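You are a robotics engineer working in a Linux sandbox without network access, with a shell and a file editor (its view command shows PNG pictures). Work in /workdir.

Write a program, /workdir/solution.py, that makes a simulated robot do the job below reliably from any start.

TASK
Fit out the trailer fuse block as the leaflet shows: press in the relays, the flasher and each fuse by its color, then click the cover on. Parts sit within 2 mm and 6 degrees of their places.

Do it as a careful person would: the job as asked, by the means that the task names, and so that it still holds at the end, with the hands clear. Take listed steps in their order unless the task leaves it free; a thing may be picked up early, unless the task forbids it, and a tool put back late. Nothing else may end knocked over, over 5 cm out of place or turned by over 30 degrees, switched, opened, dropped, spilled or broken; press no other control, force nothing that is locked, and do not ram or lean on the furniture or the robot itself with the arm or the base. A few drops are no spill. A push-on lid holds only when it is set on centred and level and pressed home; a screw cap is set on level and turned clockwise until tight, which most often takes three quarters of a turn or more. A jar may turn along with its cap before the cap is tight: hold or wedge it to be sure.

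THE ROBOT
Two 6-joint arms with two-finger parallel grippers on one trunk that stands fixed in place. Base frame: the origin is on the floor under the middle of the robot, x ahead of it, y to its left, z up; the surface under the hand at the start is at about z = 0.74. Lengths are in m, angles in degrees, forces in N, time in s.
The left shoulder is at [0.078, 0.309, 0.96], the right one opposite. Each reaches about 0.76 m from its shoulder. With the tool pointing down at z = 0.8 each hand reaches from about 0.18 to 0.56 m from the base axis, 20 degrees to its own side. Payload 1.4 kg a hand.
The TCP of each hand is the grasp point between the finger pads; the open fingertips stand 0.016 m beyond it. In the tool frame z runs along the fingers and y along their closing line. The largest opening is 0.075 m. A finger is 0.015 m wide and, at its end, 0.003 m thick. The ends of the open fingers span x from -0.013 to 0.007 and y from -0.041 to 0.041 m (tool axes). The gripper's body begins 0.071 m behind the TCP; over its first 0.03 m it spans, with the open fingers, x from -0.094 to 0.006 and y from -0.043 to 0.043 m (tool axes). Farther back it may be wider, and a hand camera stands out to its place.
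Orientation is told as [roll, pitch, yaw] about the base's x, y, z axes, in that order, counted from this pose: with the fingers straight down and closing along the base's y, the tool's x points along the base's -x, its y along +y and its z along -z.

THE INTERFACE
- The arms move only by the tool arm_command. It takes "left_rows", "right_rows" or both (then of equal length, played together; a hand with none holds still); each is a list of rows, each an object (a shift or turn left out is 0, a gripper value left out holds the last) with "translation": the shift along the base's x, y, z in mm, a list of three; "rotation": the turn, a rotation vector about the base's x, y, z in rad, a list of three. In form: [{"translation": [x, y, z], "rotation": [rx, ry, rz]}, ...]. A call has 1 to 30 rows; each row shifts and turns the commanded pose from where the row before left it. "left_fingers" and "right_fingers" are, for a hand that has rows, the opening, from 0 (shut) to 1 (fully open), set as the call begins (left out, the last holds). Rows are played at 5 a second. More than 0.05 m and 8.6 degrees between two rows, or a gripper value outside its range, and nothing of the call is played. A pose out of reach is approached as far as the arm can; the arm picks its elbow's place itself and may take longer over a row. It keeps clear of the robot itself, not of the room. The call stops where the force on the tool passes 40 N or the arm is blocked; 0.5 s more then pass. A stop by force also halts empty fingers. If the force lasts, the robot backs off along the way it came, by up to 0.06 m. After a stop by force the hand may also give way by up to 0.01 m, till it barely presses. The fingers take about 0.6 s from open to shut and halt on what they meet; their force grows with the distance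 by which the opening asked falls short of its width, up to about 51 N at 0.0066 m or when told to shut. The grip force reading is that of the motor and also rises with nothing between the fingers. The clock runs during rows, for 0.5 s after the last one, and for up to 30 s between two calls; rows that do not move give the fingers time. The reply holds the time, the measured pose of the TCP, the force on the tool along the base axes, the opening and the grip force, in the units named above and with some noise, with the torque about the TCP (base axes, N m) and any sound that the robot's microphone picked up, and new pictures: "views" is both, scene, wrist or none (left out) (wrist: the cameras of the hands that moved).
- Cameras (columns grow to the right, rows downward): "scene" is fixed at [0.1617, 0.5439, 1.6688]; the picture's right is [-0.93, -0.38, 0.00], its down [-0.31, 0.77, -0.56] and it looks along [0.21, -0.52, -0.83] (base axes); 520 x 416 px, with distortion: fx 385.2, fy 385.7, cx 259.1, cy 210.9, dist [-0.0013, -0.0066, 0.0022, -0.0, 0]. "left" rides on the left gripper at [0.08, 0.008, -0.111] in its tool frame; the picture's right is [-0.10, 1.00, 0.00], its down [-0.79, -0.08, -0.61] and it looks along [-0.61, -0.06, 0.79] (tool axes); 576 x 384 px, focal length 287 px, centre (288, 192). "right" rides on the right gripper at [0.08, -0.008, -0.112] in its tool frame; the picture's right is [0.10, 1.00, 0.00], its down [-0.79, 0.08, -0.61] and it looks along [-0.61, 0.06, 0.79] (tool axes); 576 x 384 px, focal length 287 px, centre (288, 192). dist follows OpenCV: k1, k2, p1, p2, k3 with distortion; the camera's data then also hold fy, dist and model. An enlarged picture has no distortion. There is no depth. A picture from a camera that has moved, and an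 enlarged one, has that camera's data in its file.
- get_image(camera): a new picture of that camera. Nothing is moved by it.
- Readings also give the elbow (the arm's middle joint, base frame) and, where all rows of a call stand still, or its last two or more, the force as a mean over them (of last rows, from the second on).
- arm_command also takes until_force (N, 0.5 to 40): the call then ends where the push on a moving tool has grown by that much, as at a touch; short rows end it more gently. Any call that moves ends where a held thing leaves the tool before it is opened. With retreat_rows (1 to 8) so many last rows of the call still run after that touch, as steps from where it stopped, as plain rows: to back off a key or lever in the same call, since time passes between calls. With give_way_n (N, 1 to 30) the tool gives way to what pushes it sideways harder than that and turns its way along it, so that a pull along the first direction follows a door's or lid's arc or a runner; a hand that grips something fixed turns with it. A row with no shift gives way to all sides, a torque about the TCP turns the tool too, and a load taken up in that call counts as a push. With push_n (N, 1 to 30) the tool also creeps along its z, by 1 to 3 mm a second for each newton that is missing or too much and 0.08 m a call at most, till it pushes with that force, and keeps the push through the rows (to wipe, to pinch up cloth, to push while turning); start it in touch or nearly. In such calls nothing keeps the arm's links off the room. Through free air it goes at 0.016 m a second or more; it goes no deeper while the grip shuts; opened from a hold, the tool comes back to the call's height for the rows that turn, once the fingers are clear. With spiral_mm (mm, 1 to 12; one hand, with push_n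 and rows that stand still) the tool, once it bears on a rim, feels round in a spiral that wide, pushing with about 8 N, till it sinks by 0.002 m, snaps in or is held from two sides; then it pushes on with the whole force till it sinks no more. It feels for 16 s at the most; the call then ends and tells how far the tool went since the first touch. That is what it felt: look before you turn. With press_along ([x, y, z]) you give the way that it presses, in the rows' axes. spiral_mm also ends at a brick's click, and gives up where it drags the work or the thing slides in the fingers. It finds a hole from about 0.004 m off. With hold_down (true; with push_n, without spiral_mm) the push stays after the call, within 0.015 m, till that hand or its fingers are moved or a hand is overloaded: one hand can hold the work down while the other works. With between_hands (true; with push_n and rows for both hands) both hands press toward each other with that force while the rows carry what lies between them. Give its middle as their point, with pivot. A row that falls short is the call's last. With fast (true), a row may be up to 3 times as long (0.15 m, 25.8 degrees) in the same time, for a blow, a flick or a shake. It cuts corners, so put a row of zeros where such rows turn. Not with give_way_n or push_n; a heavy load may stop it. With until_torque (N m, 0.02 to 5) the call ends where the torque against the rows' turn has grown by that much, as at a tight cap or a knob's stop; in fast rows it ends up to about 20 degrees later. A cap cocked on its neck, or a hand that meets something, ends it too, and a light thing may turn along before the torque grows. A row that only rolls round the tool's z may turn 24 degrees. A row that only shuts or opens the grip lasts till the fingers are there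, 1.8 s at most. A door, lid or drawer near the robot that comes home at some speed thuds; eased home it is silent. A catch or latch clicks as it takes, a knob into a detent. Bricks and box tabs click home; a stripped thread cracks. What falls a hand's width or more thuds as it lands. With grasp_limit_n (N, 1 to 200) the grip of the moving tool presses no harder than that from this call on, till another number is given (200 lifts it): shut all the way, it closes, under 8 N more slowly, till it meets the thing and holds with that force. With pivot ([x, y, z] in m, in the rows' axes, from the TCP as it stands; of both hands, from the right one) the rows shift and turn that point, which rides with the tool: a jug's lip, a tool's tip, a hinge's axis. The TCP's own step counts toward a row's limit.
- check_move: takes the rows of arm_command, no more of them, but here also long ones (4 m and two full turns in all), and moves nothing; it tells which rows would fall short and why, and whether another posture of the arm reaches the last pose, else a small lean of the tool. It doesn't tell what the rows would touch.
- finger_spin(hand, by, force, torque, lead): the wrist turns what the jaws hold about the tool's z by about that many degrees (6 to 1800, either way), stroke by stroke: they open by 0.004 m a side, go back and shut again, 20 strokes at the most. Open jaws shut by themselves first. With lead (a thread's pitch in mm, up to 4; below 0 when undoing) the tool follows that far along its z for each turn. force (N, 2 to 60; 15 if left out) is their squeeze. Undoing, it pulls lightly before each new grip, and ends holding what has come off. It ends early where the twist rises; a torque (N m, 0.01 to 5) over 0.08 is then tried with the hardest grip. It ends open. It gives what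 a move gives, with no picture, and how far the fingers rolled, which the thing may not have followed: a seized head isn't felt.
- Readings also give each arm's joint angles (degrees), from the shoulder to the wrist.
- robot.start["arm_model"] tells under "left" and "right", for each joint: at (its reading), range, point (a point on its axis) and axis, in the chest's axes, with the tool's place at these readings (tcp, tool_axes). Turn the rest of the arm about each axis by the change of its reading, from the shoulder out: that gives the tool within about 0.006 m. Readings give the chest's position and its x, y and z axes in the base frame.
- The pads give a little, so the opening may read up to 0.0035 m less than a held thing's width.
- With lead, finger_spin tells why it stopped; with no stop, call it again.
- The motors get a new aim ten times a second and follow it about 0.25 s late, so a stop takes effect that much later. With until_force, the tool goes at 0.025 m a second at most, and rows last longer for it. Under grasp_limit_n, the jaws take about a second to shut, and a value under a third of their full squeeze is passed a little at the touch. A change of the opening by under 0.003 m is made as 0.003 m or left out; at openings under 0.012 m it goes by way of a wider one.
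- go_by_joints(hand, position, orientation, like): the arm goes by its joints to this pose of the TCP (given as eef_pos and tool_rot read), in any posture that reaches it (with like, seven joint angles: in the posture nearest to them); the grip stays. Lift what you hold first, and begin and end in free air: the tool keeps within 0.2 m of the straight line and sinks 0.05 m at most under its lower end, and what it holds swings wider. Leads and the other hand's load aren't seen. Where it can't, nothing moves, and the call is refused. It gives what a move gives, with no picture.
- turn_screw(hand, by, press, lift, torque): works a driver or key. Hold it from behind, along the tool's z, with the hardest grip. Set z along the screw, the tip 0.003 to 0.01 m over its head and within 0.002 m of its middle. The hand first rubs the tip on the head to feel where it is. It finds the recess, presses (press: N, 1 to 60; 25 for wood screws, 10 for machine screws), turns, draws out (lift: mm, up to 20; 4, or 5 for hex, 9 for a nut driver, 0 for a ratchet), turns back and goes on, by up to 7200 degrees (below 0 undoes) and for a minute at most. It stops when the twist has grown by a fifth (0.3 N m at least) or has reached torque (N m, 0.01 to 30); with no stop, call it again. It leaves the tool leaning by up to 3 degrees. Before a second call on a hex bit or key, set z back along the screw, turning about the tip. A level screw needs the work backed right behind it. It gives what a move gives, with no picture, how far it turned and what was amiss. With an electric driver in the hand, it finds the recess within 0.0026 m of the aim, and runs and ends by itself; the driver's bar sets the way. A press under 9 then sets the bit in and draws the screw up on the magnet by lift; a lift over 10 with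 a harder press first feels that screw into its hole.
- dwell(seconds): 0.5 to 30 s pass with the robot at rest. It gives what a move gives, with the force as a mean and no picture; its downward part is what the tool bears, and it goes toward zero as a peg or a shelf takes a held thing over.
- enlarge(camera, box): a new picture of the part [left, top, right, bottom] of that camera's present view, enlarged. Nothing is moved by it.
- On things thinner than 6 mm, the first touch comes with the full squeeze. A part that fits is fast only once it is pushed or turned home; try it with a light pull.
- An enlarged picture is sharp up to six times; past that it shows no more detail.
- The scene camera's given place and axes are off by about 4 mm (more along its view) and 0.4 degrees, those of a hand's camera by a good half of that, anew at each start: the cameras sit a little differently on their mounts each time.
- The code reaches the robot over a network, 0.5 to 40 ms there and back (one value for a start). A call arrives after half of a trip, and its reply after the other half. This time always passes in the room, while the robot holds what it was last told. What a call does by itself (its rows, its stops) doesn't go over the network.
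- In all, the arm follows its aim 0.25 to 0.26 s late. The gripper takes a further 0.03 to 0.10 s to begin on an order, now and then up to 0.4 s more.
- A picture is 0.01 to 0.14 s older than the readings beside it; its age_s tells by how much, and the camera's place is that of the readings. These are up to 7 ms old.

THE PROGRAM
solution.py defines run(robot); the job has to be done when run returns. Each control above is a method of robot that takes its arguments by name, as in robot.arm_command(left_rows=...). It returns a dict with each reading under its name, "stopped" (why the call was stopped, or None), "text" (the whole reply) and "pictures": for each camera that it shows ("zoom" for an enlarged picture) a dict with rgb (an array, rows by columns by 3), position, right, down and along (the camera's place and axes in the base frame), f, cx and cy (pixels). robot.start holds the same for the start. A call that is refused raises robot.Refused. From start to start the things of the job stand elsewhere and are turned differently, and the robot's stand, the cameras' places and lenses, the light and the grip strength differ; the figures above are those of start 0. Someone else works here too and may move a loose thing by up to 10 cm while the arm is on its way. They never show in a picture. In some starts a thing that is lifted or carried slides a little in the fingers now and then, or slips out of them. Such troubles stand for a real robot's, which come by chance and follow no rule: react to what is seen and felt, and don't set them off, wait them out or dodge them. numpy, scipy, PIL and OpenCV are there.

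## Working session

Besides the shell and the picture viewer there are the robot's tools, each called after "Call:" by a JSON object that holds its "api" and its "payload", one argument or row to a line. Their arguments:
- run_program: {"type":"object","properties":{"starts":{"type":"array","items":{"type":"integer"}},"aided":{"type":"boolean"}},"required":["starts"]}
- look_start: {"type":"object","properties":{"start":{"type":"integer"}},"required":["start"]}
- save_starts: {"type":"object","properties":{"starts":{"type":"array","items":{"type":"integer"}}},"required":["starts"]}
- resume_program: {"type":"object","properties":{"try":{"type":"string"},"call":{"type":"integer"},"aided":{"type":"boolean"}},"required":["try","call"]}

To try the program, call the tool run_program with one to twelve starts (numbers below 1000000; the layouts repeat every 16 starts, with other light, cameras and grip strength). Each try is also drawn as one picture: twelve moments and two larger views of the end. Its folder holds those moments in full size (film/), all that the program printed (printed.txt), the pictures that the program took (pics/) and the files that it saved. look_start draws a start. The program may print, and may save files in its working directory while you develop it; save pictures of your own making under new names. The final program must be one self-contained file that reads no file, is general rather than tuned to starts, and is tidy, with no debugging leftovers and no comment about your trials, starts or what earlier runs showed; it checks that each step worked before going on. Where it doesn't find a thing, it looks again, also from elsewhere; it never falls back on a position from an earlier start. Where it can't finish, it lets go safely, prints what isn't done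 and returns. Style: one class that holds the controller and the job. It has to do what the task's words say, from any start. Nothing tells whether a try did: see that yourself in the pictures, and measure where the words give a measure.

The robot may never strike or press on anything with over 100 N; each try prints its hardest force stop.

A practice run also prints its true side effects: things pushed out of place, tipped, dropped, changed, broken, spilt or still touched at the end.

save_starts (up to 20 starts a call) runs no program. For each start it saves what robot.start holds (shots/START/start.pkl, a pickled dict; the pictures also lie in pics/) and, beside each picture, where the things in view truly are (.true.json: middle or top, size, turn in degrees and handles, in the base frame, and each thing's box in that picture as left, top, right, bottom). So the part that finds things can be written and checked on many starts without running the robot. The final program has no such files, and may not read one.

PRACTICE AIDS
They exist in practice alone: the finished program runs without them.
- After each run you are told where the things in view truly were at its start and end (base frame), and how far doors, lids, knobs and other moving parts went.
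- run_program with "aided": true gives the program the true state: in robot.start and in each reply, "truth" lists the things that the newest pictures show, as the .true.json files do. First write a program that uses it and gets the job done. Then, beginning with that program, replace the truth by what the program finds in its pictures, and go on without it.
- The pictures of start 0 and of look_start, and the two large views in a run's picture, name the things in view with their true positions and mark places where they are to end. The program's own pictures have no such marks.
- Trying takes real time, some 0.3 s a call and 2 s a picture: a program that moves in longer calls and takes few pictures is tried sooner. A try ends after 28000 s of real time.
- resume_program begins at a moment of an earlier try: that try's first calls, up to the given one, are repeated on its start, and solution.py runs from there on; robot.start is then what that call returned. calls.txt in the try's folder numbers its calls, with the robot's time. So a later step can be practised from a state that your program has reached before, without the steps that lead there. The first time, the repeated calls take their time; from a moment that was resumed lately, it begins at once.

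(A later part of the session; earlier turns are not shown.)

```bash
cd /workdir; cat src/a_geometry.py src/b_block.py src/c_room.py
```

```text
"""Fits out the trailer fuse block: relays, flasher, six fuses and the cover."""
import itertools
from types import SimpleNamespace

import cv2
import numpy as np
from scipy.ndimage import gaussian_filter1d
from scipy.optimize import least_squares
from scipy.spatial import ConvexHull
from scipy.spatial.transform import Rotation

MM = 0.001
HANDS = ("left", "right")
SIDE = {"left": -1, "right": 1}
TABLE_Z = 0.74


# ---------------------------------------------------------------- poses

def rot(vector):
    return cv2.Rodrigues(np.asarray(vector, float))[0]


def rotvec(matrix):
    return Rotation.from_matrix(matrix).as_rotvec()


def pose(rotation=None, position=(0, 0, 0)):
    out = np.eye(4)
    out[:3, 3] = position
    if rotation is not None:
        out[:3, :3] = rotation
    return out


def shift(x=0.0, y=0.0, z=0.0):
    return pose(None, (x, y, z))


def turn(axis, degrees):
    return pose(rot(np.eye(3)["xyz".index(axis)] * np.radians(degrees)))


def twist(x):
    return pose(rot(x[3:6]), x[:3])


def untwist(T):
    return np.r_[T[:3, 3], rotvec(T[:3, :3])]


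def inv(T):
    return pose(T[:3, :3].T, -T[:3, :3].T @ T[:3, 3])


def at(T, points):
    return np.asarray(points) @ T[:3, :3].T + T[:3, 3]


def unit(v):
    return v / np.maximum(np.linalg.norm(v, axis=-1, keepdims=True), 1e-12)


def angle_between(A, B):
    return np.degrees(np.linalg.norm(rotvec(A[:3, :3].T @ B[:3, :3])))


def between(A, B, t):
    """The pose at the fraction t of the straight way from A to B."""
    return pose(rot(t * rotvec(B[:3, :3] @ A[:3, :3].T)) @ A[:3, :3], A[:3, 3] + t * (B[:3, 3] - A[:3, 3]))


def yaw_of(T):
    return np.degrees(np.arctan2(T[1, 0], T[0, 0]))


def mm(T):  # trace
    return (untwist(T) * np.r_[[1000] * 3, [57.3] * 3]).round(1).tolist()  # trace


DOWN = pose(np.diag([-1.0, 1.0, -1.0]))


def tool_pose(position, yaw=0.0, lean=0.0):
    """Fingers down, turned by yaw; with a lean they point away from the camera's side."""
    return shift(*position) @ turn("z", yaw) @ turn("y", -lean) @ DOWN


# ---------------------------------------------------------------- the arms

SHOULDER = np.array([0.06, 0.3, 0.96])
LINKS = np.array([[0.02, 0, 0], [0, 0, 0.264], [0.245, 0, 0.06], [0.074, 0, 0], [0, 0, 0], [0.1663, 0, -0.044]])
FLANGE = np.array([[0, 0, 1.0], [0, 1, 0], [-1, 0, 0]])
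LOWEST = np.array([-148, -88, 20, -88, 2, -118.0])
HIGHEST = np.array([173, 118, 175, 88, 178, 118.0])
FRICTION = np.array([0.5, 1.1, 1.1, 0.95, 0.8, 0.7])       # degrees by which a joint trails its aim
STIFFNESS = np.array([80, 80, 80, 10, 10, 10.0])           # N m / rad
PLAY = np.array([0.12, 0, 0, 0.2, 0.2, 0.2])               # usual degrees of backlash, to each side
SAG = np.array([0, 0.05, 0.07, 0.35, 0.35, 0])             # degrees per N m of weight
MASSES = np.array([1.4, 1.0, 0.45, 0.4, 0.6])
WIDEST = 0.075


def chain(hand, q):
    """The tool's pose, and a point and the direction of each joint's axis."""
    s = SIDE[hand]
    axes = np.array([[0, 0, s], [0, 1, 0], [0, 1, 0], [0, 1, 0], [0, 0, -s], [s, 0, 0]], float)
    R, p = np.eye(3), SHOULDER * [1, -s, 1]
    points, directions = [], []
    for axis, angle, link in zip(axes, np.radians(q - np.array([0, 0, 90, 0, 90, 0])), LINKS):
        points.append(p)
        directions.append(R @ axis)
        R = R @ rot(axis * angle)
        p = p + R @ link
    return pose(R @ FLANGE, p), np.array(points), np.array(directions)


def forward(hand, q):
    return chain(hand, q)[0]


def jacobian(hand, q, point=None):
    T, points, axes = chain(hand, q)
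    return np.vstack([np.cross(axes, (T[:3, 3] if point is None else point) - points).T, axes.T])


def inverse(hand, T):
    """Joint angles for one pose or for a stack of poses; NaN where the arm is too short."""
    s = SIDE[hand]
    R = T[..., :3, :3]
    wrist = T[..., :3, 3] - LINKS[5, 0] * R[..., 2] + LINKS[5, 2] * R[..., 0] - SHOULDER * [1, -s, 1]
    swing = np.arctan2(wrist[..., 1], wrist[..., 0])
    M = R @ FLANGE.T
    ahead = np.cos(swing)[..., None] * M[..., 0, :] + np.sin(swing)[..., None] * M[..., 1, :]
    aside = np.cos(swing)[..., None] * M[..., 1, :] - np.sin(swing)[..., None] * M[..., 0, :]
    pitch = np.arctan2(-M[..., 2, 0], ahead[..., 0])
    x = np.hypot(wrist[..., 0], wrist[..., 1]) - LINKS[0, 0] - LINKS[3, 0] * np.cos(pitch)
    z = wrist[..., 2] + LINKS[3, 0] * np.sin(pitch)
    upper, fore = LINKS[1, 2], np.linalg.norm(LINKS[2])
    with np.errstate(invalid="ignore"):
        bend = np.arccos((x * x + z * z - upper ** 2 - fore ** 2) / (2 * upper * fore))
    lift = np.arctan2(x, z) - np.arctan2(fore * np.sin(bend), upper + fore * np.cos(bend))
    elbow = bend + np.arctan2(LINKS[2, 2], LINKS[2, 0])
    return np.degrees(np.stack([s * swing, lift, elbow, pitch - lift - elbow + np.pi / 2,
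                                np.pi / 2 - s * np.arcsin(np.clip(aside[..., 0], -1, 1)),
                                s * np.arctan2(-aside[..., 2], aside[..., 1])], -1))


def joint_room(q):
    """Degrees that are left to the nearest joint limit."""
    return np.nan_to_num(np.minimum(q - LOWEST, HIGHEST - q).min(-1), nan=-99.0)


def give(hand, q, trend):
    """The degrees by which the links sag, and where in its backlash (-1 to 1) each of them rests."""
    T, points, axes = chain(hand, q)
    centres = np.vstack([(points[1:4] + points[2:5]) / 2, points[4] + np.outer([0.03, 0.08], T[:3, 2])])
    weights = np.outer(MASSES, [0, 0, -9.81])
    load = np.array([axes[j] @ np.cross(centres - points[j], weights)[max(j - 1, 0):].sum(0) for j in range(6)])
    return SAG * load, np.clip(load / 0.1 - trend, -1, 1)


def nominal_mount(hand):
    s = SIDE[hand]
    u, _, v = np.linalg.svd(np.array([[0.0976 * s, 0.9952, 0], [-0.787, 0.077 * s, -0.6122],
                                      [-0.6092, 0.06 * s, 0.7907]]).T)
    return pose(u @ v, [0.0794, -0.00775 * s, -0.112])


# ---------------------------------------------------------------- pictures

PICTURE, FOCAL = np.array([576, 384]), 287.0


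def pixels(view, points):
    """Where points, given in the camera's frame, lie in its picture."""
    return points[..., :2] / np.maximum(points[..., 2:], 1e-4) * view.f + view.centre


def project(view, points):
    return pixels(view, at(inv(view.camera), points))


def rays(view, uv):
    flat = (np.asarray(uv, float) - view.centre) / view.f
    return np.concatenate([flat, np.ones(flat.shape[:-1] + (1,))], -1) @ view.camera[:3, :3].T


def on_plane(view, uv, z):
    ray, eye = rays(view, uv), view.camera[:3, 3]
    return eye + ray * ((z - eye[2]) / np.minimum(ray[..., 2], -1e-3))[..., None]


def sample(image, uv):
    flat = np.asarray(uv, np.float32).reshape(-1, 2)
    count = len(flat)
    flat = np.vstack([flat, np.zeros((-count % 256 or 256, 2), np.float32)]).reshape(-1, 256, 2)
    out = cv2.remap(image, flat, None, cv2.INTER_LINEAR, borderMode=cv2.BORDER_REPLICATE)
    return out.reshape((-1,) + image.shape[2:])[:count].reshape(np.shape(uv)[:-1] + image.shape[2:])


def in_picture(view, uv, margin=0):
    return ((uv >= margin) & (uv <= np.array(view.rgb.shape[1::-1]) - 1 - margin)).all(-1)


def peak_place(values, index):
    """The position of each row's peak at index, to a fraction of a step."""
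    rows = np.arange(len(values))
    before, top, after = (values[rows, index + k] for k in (-1, 0, 1))
    return index + np.clip(0.5 * (before - after) / np.minimum(before - 2 * top + after, -1e-6), -1, 1)

# ---------------------------------------------------------------- the block
# Its frame lies in the middle of its top: x from the labels to the relays, y to the left.

BLOCK_HEIGHT = 0.037
FUSE_ROW, RELAY_ROW = -22.0, 26.2
FUSE_PITCH, RELAY_SPACING = 34.0, 64.9
LABELS = np.array([[-44.55, (2.5 - i) * FUSE_PITCH, 0] for i in range(6)]) * MM


def block_marks():
    """Points on the rims of the labels (bright) and the slots (dark), with their outward normals."""
    marks = [(x / MM, y / MM, 4.14, 15.13, 1) for x, y, _ in LABELS]
    marks += [(FUSE_ROW + dx, y / MM, 5.15, 1.7, -1) for _, y, _ in LABELS for dx in (-8.15, 8.15)]
    for side in (-1, 1):
        y = side * RELAY_SPACING
        marks += [(RELAY_ROW + dx, y + dy, 4.25, 1.65, -1) for dx, dy in ((-1, -8.4), (-1, 8.4), (-7, 0))]
        marks += [(RELAY_ROW + 8, y, 1.65, 4.25, -1), (RELAY_ROW, side * 6.0, 4.25, 1.65, -1)]
    rows = []
    for x, y, a, b, shade in marks:
        along_x, along_y = (3, 8) if shade > 0 else (3, 1) if a > b else (1, 3)
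        for s in (-1, 1):
            rows += [(x + s * a, y + 0.9 * b * ((2 * k + 1) / along_y - 1), 0, s, 0, 0, shade) for k in range(along_y)]
            rows += [(x + 0.9 * a * ((2 * k + 1) / along_x - 1), y + s * b, 0, 0, s, 0, shade) for k in range(along_x)]
    rows = np.array(rows)
    return SimpleNamespace(points=rows[:, :3] * MM, normals=rows[:, 3:6], bright=rows[:, 6] > 0)


MARKS = block_marks()


def fit_block(view, T, visible=slice(None), tilt=0.1):
    """Refines the block's pose T in the camera's frame; also gives its information matrix and support."""
    image = cv2.GaussianBlur(view.rgb.astype(np.float32), (0, 0), 0.6)
    light, blue = image.mean(2), 2 * image[..., 2] - 1.1 * image[..., 0]
    points, normals, bright = MARKS.points[visible], MARKS.normals[visible], MARKS.bright[visible]
    tangents = np.cross(normals, [0, 0, 1.0])
    start = T
    for reach in np.array([4, 3, 2, 1, 1]) * MM:
        steps = np.linspace(-1, 1, 41) * (reach + 0.8 * MM)
        probes = (points[:, None, None] + normals[:, None, None] * steps[:, None, None]
                  + tangents[:, None, None] * np.array([[-0.7], [0], [0.7]]) * MM)
        uv = pixels(view, at(T, probes))
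        profile = np.where(bright[:, None], -sample(light, uv).mean(2), sample(blue, uv).mean(2))
        width = max(0.3 * MM, reach / 6) / (steps[1] - steps[0])
        slope = gaussian_filter1d(profile, width, axis=1, order=1, mode="nearest") * width * 2.5
        best = np.clip((slope * np.exp(-0.35 * (steps / reach) ** 2)).argmax(1), 1, 39)
        ok = (in_picture(view, uv, 1).all((1, 2)) & (best > 1) & (best < 39)
              & (slope[np.arange(len(best)), best] > np.where(bright, 20, 10)))
        if ok.sum() < 30:
            return None
        found = points + normals * (steps[0] + peak_place(slope, best) * (steps[1] - steps[0]))[:, None]
        planes = unit(np.cross(at(T, found[ok]), tangents[ok] @ T[:3, :3].T))
        swell = np.zeros(2)
        for k in range(6):
            local = planes @ T[:3, :3]
            grow = (local * normals[ok]).sum(1)[:, None] * np.c_[bright[ok], ~bright[ok]]
            miss = (at(T, points[ok]) * planes).sum(1) + grow @ swell
            J = np.c_[local, np.cross(points[ok], local), grow]
            weight = 1 / (1 + (miss / (reach * (0.5 if k < 2 else 0.25))) ** 2) ** 2 / (0.3 * MM) ** 2
            prior = 1 / np.array([0.02] * 3 + [tilt] * 3 + [0.1 * MM] * 2) ** 2
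            information = J.T @ (J * weight[:, None]) + np.diag(prior)
            x = -np.linalg.solve(information, J.T @ (weight * miss) + prior * np.r_[untwist(inv(start) @ T), swell])
            T, swell = T @ twist(x), swell + x[6:]
    good = abs(miss) < 0.4 * MM
    return SimpleNamespace(pose=T, spread=np.linalg.inv(information)[:6, :6], support=int(good.sum()),
                           slots=int((good & ~bright[ok]).sum()))


def find_block(view, guess, span=0.04):
    """Looks for the row of white labels around a guess of the block's pose in the camera's frame."""
    x, y = np.meshgrid(np.arange(-0.06 - span, 0.06 + span, MM), np.arange(-0.11 - span, 0.11 + span, MM),
                       indexing="ij")
    uv = pixels(view, at(guess, np.dstack([x, y, 0 * x])))
    white = cv2.morphologyEx(np.log(sample(view.rgb.min(2).astype(np.float32), uv) + 10),
                             cv2.MORPH_CLOSE, np.ones((7, 1)))
    white = cv2.morphologyEx(white, cv2.MORPH_TOPHAT, np.ones((15, 15)))
    _, _, stats, centres = cv2.connectedComponentsWithStats(((white > 0.45) & in_picture(view, uv)).astype(np.uint8),
                                                            connectivity=4)
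    labels = np.array([[x[0, 0] + v * MM, y[0, 0] + u * MM, 0] for (u, v), (_, _, w, h, area) in zip(centres, stats)
                       if 120 < area < 420 and 22 < w < 40 and h < 19])
    row = []
    for first, second in itertools.permutations(labels, 2):
        pitch = second - first
        if 0.029 < np.linalg.norm(pitch) < 0.039 and pitch[1] < -0.026:
            k = np.round((labels - first) @ pitch / (pitch @ pitch))
            member = ((np.linalg.norm(labels - first - k[:, None] * pitch, axis=1) < 0.003 + 0.002 * abs(k))
                      & (k >= 0) & (k < 6))
            if member.sum() > len(row):
                row = np.c_[labels[member], k[member]]
    if len(row) < 2:
        return None
    seen, index = pixels(view, at(guess, row[:, :3])), row[:, 3].astype(int)
    fits = []
    for first in range(6 - index.max()):
        def miss(x):
            error = pixels(view, at(guess @ twist(x), LABELS[index + first])) - seen
            return np.r_[error.ravel() * 570 / view.f, x / [span, span, 0.008, 0.04, 0.04, 0.1]]
        fits.append(fit_block(view, guess @ twist(least_squares(miss, np.zeros(6), x_scale=0.01).x)))
    return max((fit for fit in fits if fit and fit.support > 120 and fit.slots > 40),
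               key=lambda fit: fit.support, default=None)


# ---------------------------------------------------------------- the fingers

FINGERTIPS = np.array([[5.1, -39.25, 16.0], [5.1, 39.25, 16.0]]) * MM


def find_fingertips(views, mount):
    """The pixels of the open fingers' ends: they stay dark while the room behind them changes."""
    image = np.sort([view.rgb.mean(2) for view in views], axis=0)[-2].astype(np.float32)
    dz, dy = np.meshgrid(np.arange(12, -16, -0.1), np.arange(-14, 14, 0.1), indexing="ij")
    found = []
    for tip in FINGERTIPS:
        uv = pixels(views[0], at(inv(mount), tip + np.dstack([0 * dy, dy, dz]) * MM))
        patch = sample(image, uv)
        dark = np.percentile(patch, 3)
        level = dark + 0.25 * (np.percentile(patch, 75) - dark)
        for _ in range(2):
            _, blobs = cv2.connectedComponents((patch < level).astype(np.uint8))
            if not blobs[-1].any():
                return None
            finger = blobs == np.bincount(blobs[-1][blobs[-1] > 0]).argmax()
            row = int(finger.any(1).argmax())
            column = int(np.flatnonzero(finger[row]).mean())
            if not 20 < row < len(patch) - 40:
                return None
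            level = (patch[row - 20:row - 10, column].mean() + patch[row + 15:row + 35, column].min()) / 2
        found.append(uv[row + 1, int(round(np.flatnonzero(finger[row + 8]).mean()))])
    return np.array(found)


# ---------------------------------------------------------------- room for the hands

def box(T, size):
    return SimpleNamespace(pose=T, inverse=inv(T), half=np.asarray(size, float) / 2)


def shape_box(shape, T):
    low, high = shape.corners.min(0), shape.corners.max(0)
    return box(T @ shift(*(low + high) / 2), high - low)


def screen_of(one):
    return one.pose, np.c_[np.vstack([np.eye(3), -np.eye(3)]), -np.tile(one.half, 2)]


def box_distance(one, points):
    out = abs(at(one.inverse, points)) - one.half
    return np.linalg.norm(np.maximum(out, 0), axis=-1) + np.minimum(out.max(-1), 0)


def hand_balls(gap):
    """Balls (x, y, z, radius) in the tool's frame that fill the fingers, the gripper and its camera."""
    balls = []
    for z, back in ((14.5, -6), (8, -12), (0, -19), (-10, -29), (-20, -40), (-30, -54), (-40, -71), (-50, -88),
                    (-66, -88)):
        radius = 1.5 + 0.105 * (14.5 - z)
        front = 5 + 0.06 * (16 - z) - radius
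        for x in np.linspace(front, back, int((front - back) / (6 + radius)) + 2):
            balls += [(x, s * (gap / MM / 2 + radius), z, radius) for s in (-1, 1)]
    balls += [(x, y, -86, 16) for x in (-80, -44, -8) for y in (-30, 0, 30)]
    balls += [(-44, 0, -120, 34), (-44, 0, -166, 48), (88, 0, -120, 24), (50, 0, -128, 12), (15, 0, -130, 12)]
    return np.array(balls) * MM


def placed(poses, balls):
    """The centres of the balls for each of a stack of poses."""
    return balls[:, :3] @ poses[:, :3, :3].transpose(0, 2, 1) + poses[:, None, :3, 3]


def placed_balls(T, shape):
    """Small balls on a shape's outer corners."""
    return np.c_[at(T, shape.hull), np.full(len(shape.hull), MM)]


def clearance(hand, poses, balls, boxes):
    """For a stack of tool poses, the least distance of the hand and the wrist from the boxes."""
    wrist = poses[:, :3, 3] - LINKS[5, 0] * poses[:, :3, 2] + LINKS[5, 2] * poses[:, :3, 0]
    across = unit(np.cross([0, 0, 1.0], wrist - SHOULDER * [1, -SIDE[hand], 1]))
    motor = wrist + 0.06 * unit(np.cross(poses[:, :3, 2], across))
    centres, radii = np.concatenate([placed(poses, balls), motor[:, None]], 1), np.r_[balls[:, 3], 0.04]
    least = np.full(len(poses), 1.0)
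    for one in boxes:
        near = box_distance(one, poses[:, :3, 3]) < np.minimum(least, 0.06) + 0.26
        if near.any():
            least[near] = np.minimum(least[near], (box_distance(one, centres[near]) - radii).min(1))
    return least


def clearance_of(shape, T, boxes):
    """The least distance of a part from the boxes."""
    own = shape_box(shape, T)
    points = at(own.pose, np.mgrid[-1:1:5j, -1:1:9j, -1:1:3j].reshape(3, -1).T * own.half)
    return min(box_distance(one, points).min() for one in boxes)


def block_box(block):
    return box(block @ shift(z=-BLOCK_HEIGHT), (0.113, 0.219, 2 * BLOCK_HEIGHT))


def arm_balls(hand, q, base):
    """Balls in the base frame that fill the whole arm."""
    T, joints, _ = chain(hand, q)
    links = [(*(a + (b - a) * t), 0.05) for a, b in zip(joints[1:4], joints[2:5]) for t in (0.25, 0.5, 0.75, 1)]
    return np.vstack([links, np.c_[at(T, COARSE_HAND[:, :3]), COARSE_HAND[:, 3]]]) + np.r_[base, 0]


def ball_distance(first, second):
    return (np.linalg.norm(first[:, None, :3] - second[:, :3], axis=2) - first[:, 3:] - second[:, 3]).min()


ARM_BALLS = 12
COARSE_HAND = np.array([(0, 0, 5, 35), (-25, 0, -40, 48), (-44, 0, -90, 60), (-44, 0, -150, 50), (85, 0, -120, 30),
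                        (30, 0, -128, 20)]) * MM
TABLE = box(shift(0.5, 0, TABLE_Z - 0.1), (3, 3, 0.2))
STAND = [box(shift(0.04, 0, 0.83), (0.26, 0.89, 0.085))] + [box(shift(0.06, y, 0.95), (0.13, 0.12, 0.3))
                                                            for y in (-0.3, 0.3)]
LEAFLET_LEAN = 25
```

```bash
cd /workdir; cat src/d_parts.py src/e_fit.py src/f_bench.py
```

```text
# ---------------------------------------------------------------- the parts
# A part's frame is the block's when it is seated, with its origin in the middle of the body's underside.

def slab(half_x, half_y, low, high, bevel=0.0, x=0.0):
    """The corners, in mm, of a box with bevelled edges."""
    half = np.array([half_x, half_y, (high - low) / 2])
    return [(x, 0, (high + low) / 2) + signs * (half - bevel * cut)
            for signs in itertools.product((-1, 1), repeat=3) for cut in 1 - np.eye(3)]


def drum(*levels):
    return [(r * np.cos(a), r * np.sin(a), z) for r, z in levels for a in np.arange(32) * np.pi / 16]


def blade(x, y, width, length, crosswise=False):
    corners = [(s * (width / 2 - cut), t * 0.5, z) for cut, z in ((0, 0), (0, 1.8 - length), (1.45, -length))
               for s in (-1, 1) for t in (-1, 1)]
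    return [(x + (b if crosswise else a), y + (a if crosswise else b), z) for a, b, z in corners]


def planes_of(corners):
    return np.unique(ConvexHull(np.array(corners) * MM).equations.round(6), axis=0)


def solids(pieces, spacing=1.5):
    """A shape of convex pieces (material, corners in mm): their planes, and points along their edges."""
    rows, planes = [], []
    for index, (_, corners) in enumerate(pieces):
        hull = ConvexHull(np.unique(np.round(corners, 4), axis=0) * MM)
        planes.append(planes_of(corners))
        for face, corner in itertools.product(range(len(hull.simplices)), range(3)):
            other = hull.neighbors[face, corner]
            first, second = hull.equations[[face, other], :3]
            if other > face and first @ second < 0.9995:
                a, b = hull.points[np.delete(hull.simplices[face], corner)]
                count = int(np.linalg.norm(b - a) / (spacing * MM) + 0.3)
                rows += [np.r_[a + (b - a) * (k + 0.5) / count, unit(b - a), first, second, index] for k in range(count)]
    rows, corners = np.array(rows), np.vstack([corners for _, corners in pieces]) * MM
    extreme = (corners @ np.array(list(itertools.product((-1, 0.01, 1), repeat=3))).T).argmax(0)
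    return SimpleNamespace(points=rows[:, :3], tangents=rows[:, 3:6], faces=rows[:, 6:12].reshape(-1, 2, 3),
                           piece=rows[:, 12].astype(int), planes=planes,
                           material=np.array([material for material, _ in pieces]),
                           corners=corners, hull=corners[np.unique(extreme)], pins=-corners[:, 2].min(),
                           middle=np.array([0, 0, corners[:, 2].max() / 2]))


FUSE = solids([("colour", slab(14.6, 4.45, 0, 19.7, 1.0)), ("colour", slab(14.55, 5.05, 18.4, 21.65, 0.8))]
              + [("blade", blade(x, 0, 8.1, 12.5)) for x in (-8.15, 8.15)])
RELAY = solids([("black", slab(14, 14, 0, 26.1, 1.35)), ("white", slab(1.9, 11.8, 26.1, 26.6, x=-10.0)),
                ("blade", blade(8, 0, 6.45, 10.9, True))]
               + [("blade", blade(x, y, 6.45, 10.9)) for x, y in ((-1, -8.4), (-1, 8.4), (-7, 0))])
FLASHER = solids([("black", drum((15.4, 0), (15.4, 3.1))), ("can", drum((15, 3.1), (15, 27), (12, 30)))]
                 + [("blade", blade(0, y, 6.45, 10.9)) for y in (-6, 6)])
COVER = solids([("glass", slab(55, 108.5, 0, 51)), ("black", slab(6, 29, 51, 71, 1.0))], spacing=3)


def pierced(planes, points, towards):
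    """Whether the rays from the points in the given directions pass through the convex piece."""
    height, rate = points @ planes[:, :3].T + planes[:, 3], towards @ planes[:, :3].T
    meet = -height / np.where(abs(rate) < 1e-9, 1e-9, rate)
    return np.where(rate < 0, meet, 0).max(1) < np.where(rate >= 0, meet, 9).min(1)


def outline(shape, eye, screens=()):
    """The points of the shape's outline that an eye sees, with the edge's direction and its outward normal.

    All is in the shape's frame; screens are the planes of other convex things that may hide it."""
    towards = unit(eye - shape.points)
    facing = (shape.faces * towards[:, None]).sum(2) > 0
    index = np.flatnonzero(facing[:, 0] != facing[:, 1])
    points, tangents, towards, piece = shape.points[index], shape.tangents[index], towards[index], shape.piece[index]
    normals = unit(np.cross(tangents, towards))
    normals *= np.sign((normals * shape.faces[index].sum(1)).sum(1))[:, None]
    beside, seen = points + normals * 0.3 * MM, np.linalg.norm(np.cross(tangents, towards), axis=1) > 0.3
    for k, planes in enumerate(shape.planes):
        alike = (shape.material[piece] == shape.material[k]) & (piece != k)
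        seen &= ~(pierced(planes, points + towards * MM, towards) & (piece != k))
        seen &= ~(pierced(planes, beside + towards * 0.1, -towards) & alike)
    for planes in screens:
        seen &= ~pierced(planes, points + towards * MM, towards)
    return SimpleNamespace(points=points[seen], tangents=tangents[seen], normals=normals[seen], piece=piece[seen],
                           material=shape.material[piece[seen]])


FINGERS = {side: planes_of([(x, side * y, z) for z, front, back, thick in ((16, 5.1, -6.5, 3), (-55, 10, -85, 18))
                            for x in (front, back) for y in (0, thick)]) for side in (-1, 1)}
GRIPPER = planes_of(slab(54, 54, -110, -56, x=-42))

# ---------------------------------------------------------------- fitting shapes to pictures

def tones(view):
    """The picture with its darks spread, its colour differences stressed and its grain smoothed."""
    if not hasattr(view, "tones"):
        root = np.sqrt(cv2.GaussianBlur(view.rgb.astype(np.float32), (0, 0), 0.7) + 8)
        grey = root.mean(2, keepdims=True)
        view.tones = (grey + 1.5 * (root - grey)) / np.float32(np.sqrt(3))
    return view.tones


def edge_maps(view, scale):
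    """How clearly an edge runs through each pixel of the shrunk picture, for twelve directions of its normal."""
    kept = vars(view).setdefault("edge_maps", {})
    if scale in kept:
        return kept[scale]
    small = cv2.resize(tones(view), None, fx=scale, fy=scale, interpolation=cv2.INTER_AREA)
    gx, gy = cv2.Scharr(small, -1, 1, 0) / 16, cv2.Scharr(small, -1, 0, 1) / 16
    xx, xy, yy = (gx * gx).sum(2), (gx * gy).sum(2), (gy * gy).sum(2)
    maps = []
    for angle in np.arange(12) * np.pi / 12:
        c, s = np.float32(np.cos(angle)), np.float32(np.sin(angle))
        across = np.maximum(c * c * xx + 2 * c * s * xy + s * s * yy, 0)
        clear = np.sqrt(across / (across + 0.5)) * (across / (xx + yy + 1e-6)) ** 4
        maps.append(cv2.GaussianBlur(clear, (0, 0), 0.8))
    return kept.setdefault(scale, np.array(maps))


def screens_in(view, T):
    """The planes of what may hide things in this view, in the frame of the pose T."""
    return [planes @ inv(place) @ T for place, planes in getattr(view, "screens", ())]


def match_outline(view, shape, guesses, reach):
    """Slides each guessed pose's outline over the picture, by up to reach. Gives (score, pose) for each."""
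    step = (2.5 if shape is COVER else 0.8) * MM
    depth = np.linalg.norm(guesses[0][:3, 3] - view.camera[:3, 3])
    scale = min(1.0, 2 ** (round(3 * np.log2(depth / (view.f * step))) / 3))
    span = int(reach * view.f / depth * scale) + 1
    maps = np.pad(edge_maps(view, scale), ((0, 0), (span, span), (span, span)), constant_values=0.15)
    windows = np.lib.stride_tricks.sliding_window_view(maps, (2 * span + 1, 2 * span + 1), axis=(1, 2))
    found = []
    for T in guesses:
        seen = outline(shape, at(inv(T), view.camera[:3, 3]), screens_in(view, T))
        uv = project(view, at(T, seen.points))
        along = project(view, at(T, seen.points + seen.tangents * MM)) - uv
        way = np.round(np.arctan2(along[:, 0], -along[:, 1]) * 12 / np.pi).astype(int) % 12
        u, v = np.round((uv + 0.5) * scale - 0.5).astype(int).T
        inside = (u >= 0) & (v >= 0) & (u < windows.shape[2]) & (v < windows.shape[1])
        weight = np.linalg.norm(along, axis=1) * depth / view.f / MM
        score = np.tensordot(weight[inside], windows[way[inside], v[inside], u[inside]] - 0.15, 1)
        score /= np.sqrt(weight.sum() + 20)
        row, column = np.unravel_index(score.argmax(), score.shape)
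        middle = at(inv(view.camera), T[:3, 3])
        moved = np.r_[np.array([column - span, row - span]) / scale / view.f * middle[2], 0]
        found.append((score.max(), shift(*view.camera[:3, :3] @ moved) @ T))
    return found


def edge_offsets(view, T, seen, reach):
    """For each outline point, how far out along its normal the picture's edge lies, and how clear it is."""
    steps = np.linspace(-1, 1, 41) * (reach + 0.6 * MM)
    probes = (seen.points[:, None, None] + seen.normals[:, None, None] * steps[:, None, None]
              + seen.tangents[:, None, None] * np.array([[-0.5], [0], [0.5]]) * MM)
    uv = project(view, at(T, probes))
    pixel = np.linalg.norm(T[:3, 3] - view.camera[:3, 3]) / view.f
    width = max(0.8 * pixel, 0.15 * MM, reach / 8) / (steps[1] - steps[0])
    slope = gaussian_filter1d(sample(tones(view), uv).mean(2), width, axis=1, order=1, mode="nearest")
    slope = np.linalg.norm(slope, axis=2) * width * 2.5
    crest = np.zeros_like(slope, bool)
    crest[:, 1:-1] = (slope[:, 1:-1] >= slope[:, :-2]) & (slope[:, 1:-1] > slope[:, 2:])
    clear = crest * slope / (slope + 0.8)
    best = np.clip((clear * np.exp(-0.5 * (steps / reach) ** 2)).argmax(1), 1, 39)
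    inside = in_picture(view, uv[:, 20, 1], 3)
    return (steps[0] + peak_place(slope, best) * (steps[1] - steps[0]),
            np.clip(clear[np.arange(len(best)), best] * 2 - 0.25, 0, 1) * inside, inside)


def fit_shape(view, shape, T, doubt, home, reaches):
    """Refines a shape's pose on a picture's edges.

    doubt is the covariance, in the shape's frame, of its way from the expected pose (home)."""
    prior, eye = np.linalg.inv(doubt), view.camera[:3, 3]
    for reach in np.array(reaches) * MM:
        seen = outline(shape, at(inv(T), eye), screens_in(view, T))
        if len(seen.points) < 15:
            return None
        offset, clear, inside = edge_offsets(view, T, seen, reach)
        found = at(T, seen.points + seen.normals * offset[:, None])
        planes = unit(np.cross(found - eye, seen.tangents @ T[:3, :3].T))
        points, planes, clear = seen.points[inside], planes[inside], clear[inside]
        if len(points) < 15:
            return None
        for k in range(5):
            local = planes @ T[:3, :3]
            miss = ((at(T, points) - eye) * planes).sum(1)
            J = np.c_[local, np.cross(points, local)]
            weight = clear / (1 + (miss / (reach * (0.8 if k < 2 else 0.5))) ** 2) ** 2 / (0.4 * MM) ** 2
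            information = J.T @ (J * weight[:, None]) + prior
            T = T @ twist(-np.linalg.solve(information, J.T @ (weight * miss) + prior @ untwist(inv(home) @ T)))
    away = untwist(inv(home) @ T)
    return SimpleNamespace(pose=T, spread=np.linalg.inv(information), strain=away @ prior @ away,
                           hits=clear * np.exp(-0.5 * (miss / (0.4 * reach)) ** 2))


def doubt_of(millimetres, degrees):
    return np.diag(np.r_[np.broadcast_to(millimetres, 3) * MM, np.radians(np.broadcast_to(degrees, 3))] ** 2)

# ---------------------------------------------------------------- reading the bench

HUES = {"red": 0, "orange": 23, "yellow": 48, "green": 136, "blue": 222, "purple": 272}
RACK_HEIGHT, CELL = 0.018, 0.002
RACK_SIZES = ((0.048, 0.25, RACK_HEIGHT), (0.046, 0.19, RACK_HEIGHT))
CHART = np.mgrid[-0.3:0.2:CELL, -0.54:0.54:CELL, 0:1].transpose(1, 2, 3, 0)[:, :, 0] + [0, 0, RACK_HEIGHT - BLOCK_HEIGHT]


def disc(diameter):
    return cv2.getStructuringElement(cv2.MORPH_ELLIPSE, (int(diameter / CELL) | 1,) * 2)


def morph(mask, operation, diameter):
    return cv2.morphologyEx(mask.astype(np.uint8), operation, disc(diameter)) > 0


def unhidden(view, points):
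    """Whether points of the base frame are in the picture and not behind a screen."""
    towards = unit(view.camera[:3, 3] - points)
    seen = in_picture(view, project(view, points), 2)
    for planes in screens_in(view, np.eye(4)):
        seen[seen] = ~pierced(planes, points[seen], towards[seen])
    return seen


def well_placed(uv):
    """Whether pixels of a wide view lie inside it and beside the open fingers."""
    aside = abs(uv[..., 0] - 288)
    return (aside < 255) & (uv[..., 1] > 25) & (uv[..., 1] < np.where(aside > 190, 250, 150))


def colours(rgb, white):
    """Hue, saturation and value, with the table's top as white."""
    return np.moveaxis(cv2.cvtColor((rgb / white).astype(np.float32), cv2.COLOR_RGB2HSV), -1, 0)


def has_hue(hue, saturation, name, least):
    off = abs((hue - HUES[name] + 180) % 360 - 180)
    return (off < (12 if HUES[name] < 90 else 24)) & (saturation > least + 0.14 * (name == "orange"))


def chart_view(view, block):
    """The bench as seen from above, cell by cell, with the steepness of the view on each cell."""
    points = at(block, CHART)
    seen = morph(unhidden(view, points.reshape(-1, 3)).reshape(points.shape[:2]), cv2.MORPH_ERODE, 0.016)
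    steep = seen * unit(view.camera[:3, 3] - points)[..., 2]
    rgb = sample(cv2.GaussianBlur(view.rgb.astype(np.float32), (0, 0), 0.8), project(view, points)) + 3
    near = rgb[(steep > 0.5) & (abs(CHART[..., 0] + 0.065) < 0.14) & (abs(CHART[..., 1]) < 0.43) & ~ON_BOARD]
    if len(near) < 500:
        return None
    near = near[near[:, 1] >= np.percentile(near[:, 1], 30)]
    warmth = near[:, 0] / near[:, 1]
    white = np.median(near[warmth <= np.median(warmth)], axis=0)
    hue, saturation, value = colours(rgb, white)
    return SimpleNamespace(steep=steep, white=white, hue=hue, saturation=saturation, value=value,
                           wood=(abs(hue - 25) < 12) & (saturation > 0.27) & (saturation < 0.58) & (value > 0.72),
                           bare=(saturation < 0.09) & (value > 0.55) & (value < 1.25))


ON_BOARD = (abs(CHART[..., 0]) < 0.074) & (abs(CHART[..., 1]) < 0.128)


def blurred(cells, width):
    return cv2.GaussianBlur(cells.astype(np.float32), (0, 0), width / CELL)


def signs_of(part, seen):
    """How much each cell of a chart looks like the part."""
    if part.shape is FUSE:
        return has_hue(seen.hue, seen.saturation, part.colour, 0.45) & (seen.value > (0.75 if part.colour == "orange" else 0.3))
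    if part.shape is FLASHER:
        level = np.log(seen.value + 0.05)
        return 3 * abs(level - blurred(level, 0.006)) * (seen.saturation < 0.45) * ~seen.wood
    if part.shape is COVER:
        return morph((seen.value < 0.8) & (seen.saturation < 0.3), cv2.MORPH_OPEN, 0.03)
    return morph(seen.value < 0.4, cv2.MORPH_OPEN, 0.008)


def merged(charts, layers):
    """The mean of one layer of each chart, in which the steep views count most."""
    weights = [seen.steep ** 6 for seen in charts]
    return sum(w * layer for w, layer in zip(weights, layers)) / np.maximum(sum(weights), 0.1)


def spots(part, charts, taken):
    """The places on the charts that look a little like the part, the likeliest first."""
    bench = blurred(merged(charts, [seen.bare | seen.wood for seen in charts]), 0.025)
    signs = merged(charts, [signs_of(part, seen) for seen in charts]) * np.where(taken, 0.25, 1)
    score = blurred(signs, 0.04 if part.shape is COVER else 0.009) * np.clip(bench / 0.5, 0.2, 1) ** (part.shape is not COVER)
    top = (score > 0.025) & (score == cv2.dilate(score, disc(0.045))) & (abs(CHART[..., 0] + 0.05) < 0.2)
    return CHART[top][np.argsort(-score[top])]


def find_racks(wood, block):
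    """Boxes where the racks' outlines cover the most of the chart's votes for wood."""
    wood, racks = np.where(ON_BOARD, -1, wood).astype(np.float32), []
    for size in RACK_SIZES:
        span = np.mgrid[-70:71, -70:71, 0:1].transpose(1, 2, 3, 0)[:, :, 0] * CELL
        best = (0,)
        for angle in range(-90, 90, 2):
            cover = cv2.filter2D(wood, -1, (box_distance(box(turn("z", angle), size), span) < 0).astype(np.float32))
            best = max(best, (cover.max(), angle, np.unravel_index(cover.argmax(), cover.shape)))
        if best[0] > 0.2 * size[0] * size[1] / CELL ** 2:
            racks.append(box(block @ shift(*CHART[best[2]]) @ shift(z=-RACK_HEIGHT / 2) @ turn("z", best[1]), size))
            wood[box_distance(racks[-1], at(block, CHART)) < 0.005] = -1
    return racks


LEAFLET_FEET = np.array([shift(x, 0.24, -BLOCK_HEIGHT) @ turn("z", angle)
                         for x in np.arange(0.04, 0.2, 0.004) for angle in range(-20, 21, 2)])


def leaflet_votes(view, block):
    """For each pose that the leaflet's foot may have, how much of it has bare table before it and paper behind."""
    probes = np.mgrid[-0.012:0.0121:0.008, -0.18:0.181:0.01, 0:1].reshape(3, -1).T
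    points = placed(block @ LEAFLET_FEET, probes)
    red = np.log(sample(view.rgb[..., 0].astype(np.float32), project(view, points)) + 5).reshape(len(points), 4, -1)
    seen = unhidden(view, points.reshape(-1, 3)).reshape(red.shape).all(1)
    step = red[:, 2] - red[:, :2].max(1) - abs(red[:, 0] - red[:, 1])
    return (np.clip(step / 0.1, 0, 1) * seen).sum(1)


def attitudes(shape, whole=False):
    """The ways in which a part can rest on a flat top; those that look alike only once, unless whole."""
    spins = range(0, 360 if whole or shape is RELAY else 180, 30 if shape is FLASHER else 90)
    lying = [turn("x", 90) @ turn("z", spin) for spin in spins]
    return [np.eye(4)] if shape is COVER else lying + [np.eye(4), turn("x", 180)]


def resting(shape, attitude, level):
    """The pose with this attitude whose middle lies over the origin and whose lowest point is at the level."""
    T = attitude @ shift(*-shape.middle)
    return shift(z=level - at(T, shape.corners)[:, 2].min()) @ T


def along_ray(view, shape, T, height):
    """Moves a pose along the camera's ray through it until the shape's middle is at this height."""
    middle = at(T, shape.middle)
    return shift(*on_plane(view, project(view, middle), height) - middle) @ T


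def in_frame(T, doubt):
    """A covariance along the base's axes, as one along the axes of T."""
    R = np.kron(np.eye(2), T[:3, :3])
    return R.T @ doubt @ R


def looks_like(view, part, T):
    """Whether the picture has the part's colour within its body."""
    shape = part.shape
    grid = np.mgrid[-1:1:5j, -1:1:5j, -1:1:5j].reshape(3, -1).T
    points = at(T, shape.middle + grid * np.r_[0.55 * shape.corners.max(0)[:2], 0.6 * shape.middle[2]])
    points = points[unhidden(view, points)]
    if len(points) < 10:
        return False
    hue, saturation, value = colours(sample(view.rgb, project(view, points))[None] + 3.0, view.white)[:, 0]
    if shape is FUSE:
        return has_hue(hue, saturation, part.colour, 0.3).mean() > 0.35
    return np.median(saturation) < 0.4 and (shape is not RELAY or np.percentile(value, 35) < 0.6)


def stripe_shown(view, T):
    """How much brighter a relay's head is at its stripe than at its other three sides, if the head is seen."""
    line = np.linspace([-10, -9, 26.6], [-10, 9, 26.6], 9) * MM
    points = [at(T @ turn("z", spin), line) for spin in (0, 90, 180, 270)]
    if T[:3, 2] @ unit(view.camera[:3, 3] - points[0][4]) < 0.2:
        return 0.0
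    light = [np.percentile(sample(view.rgb, project(view, p[shown])).mean(1), 30) if shown.sum() > 3 else np.nan
             for p in points for shown in [unhidden(view, p)]]
    return float(np.clip(np.nan_to_num(np.log((light[0] + 10) / (np.fmax.reduce(light[1:]) + 10))), -1, 1))


def best_fit(view, part, tries):
    """Fits the part from each (start, expected pose, doubt) and keeps the fit that explains the picture best."""
    reaches = (4, 2, 1.5, 1) if part.shape is COVER else (2, 1.5, 1, 0.6)
    fits = [fit_shape(view, part.shape, start, doubt, home, reaches) for start, home, doubt in tries]
    fits = [fit for fit in fits if fit and looks_like(view, part, fit.pose)]
    for fit in fits:
        count = len(fit.hits)
        fit.rating = ((fit.hits - 0.2).sum() / np.sqrt(count * (count + 30)) / 0.8 - 0.004 * fit.strain
                      + (0.1 * stripe_shown(view, fit.pose) if part.shape is RELAY else 0))
    return max(fits, key=lambda fit: fit.rating, default=None)


def recognise(view, part, point, levels, reach):
    """The best fit of a part that rests, in any attitude, near a point of the picture on one of the levels."""
    shape, found = part.shape, []
    rests = [resting(shape, attitude, level) for attitude in attitudes(shape) for level in levels]
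    rests += [shift(z=level) for level in levels if level > TABLE_Z + 0.015 and shape is not COVER]
    for rest in rests:
        height = at(rest, shape.middle)[2]
        place = shift(*on_plane(view, project(view, point), height)[:2])
        yaws = range(0, 180, 3) if shape is COVER else range(0, 360, 12)
        matches = sorted(match_outline(view, shape, [place @ turn("z", yaw) @ rest for yaw in yaws], reach),
                         key=lambda match: -match[0])
        found += [(score, along_ray(view, shape, T, height)) for score, T in matches[:3]]
    starts = [T for _, T in sorted(found, key=lambda match: -match[0])[:8]]
    return best_fit(view, part, [(T, T, in_frame(T, doubt_of((4, 4, 2.5), (4, 4, 10)))) for T in starts])


def track(view, part, T, doubt, reach):
    """The best fit of a part that is expected at the pose T, with a covariance along its own axes."""
    shape, tries = part.shape, []
    variances, axes = np.linalg.eigh(doubt[3:, 3:] * np.outer([1, 1, shape is not FLASHER], [1, 1, shape is not FLASHER]))
    steps = np.arange(-2, 2.1, 0.5) if variances[2] > np.radians(2.5) ** 2 else [0]
    tilts = [shift(*shape.middle) @ pose(rot(axes[:, 2] * np.sqrt(variances[2]) * k)) @ shift(*-shape.middle) for k in steps]
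    for spin in (0, 90, 180, 270) if shape is RELAY and reach > 0.006 else (0,):
        spun = turn("z", spin)
        matches = match_outline(view, shape, [T @ tilt @ spun for tilt in tilts], reach)
        tries += [(start, T @ spun, in_frame(spun, doubt)) for _, start in sorted(matches, key=lambda match: -match[0])[:2]]
    return best_fit(view, part, tries + [(T, T, doubt)])
```

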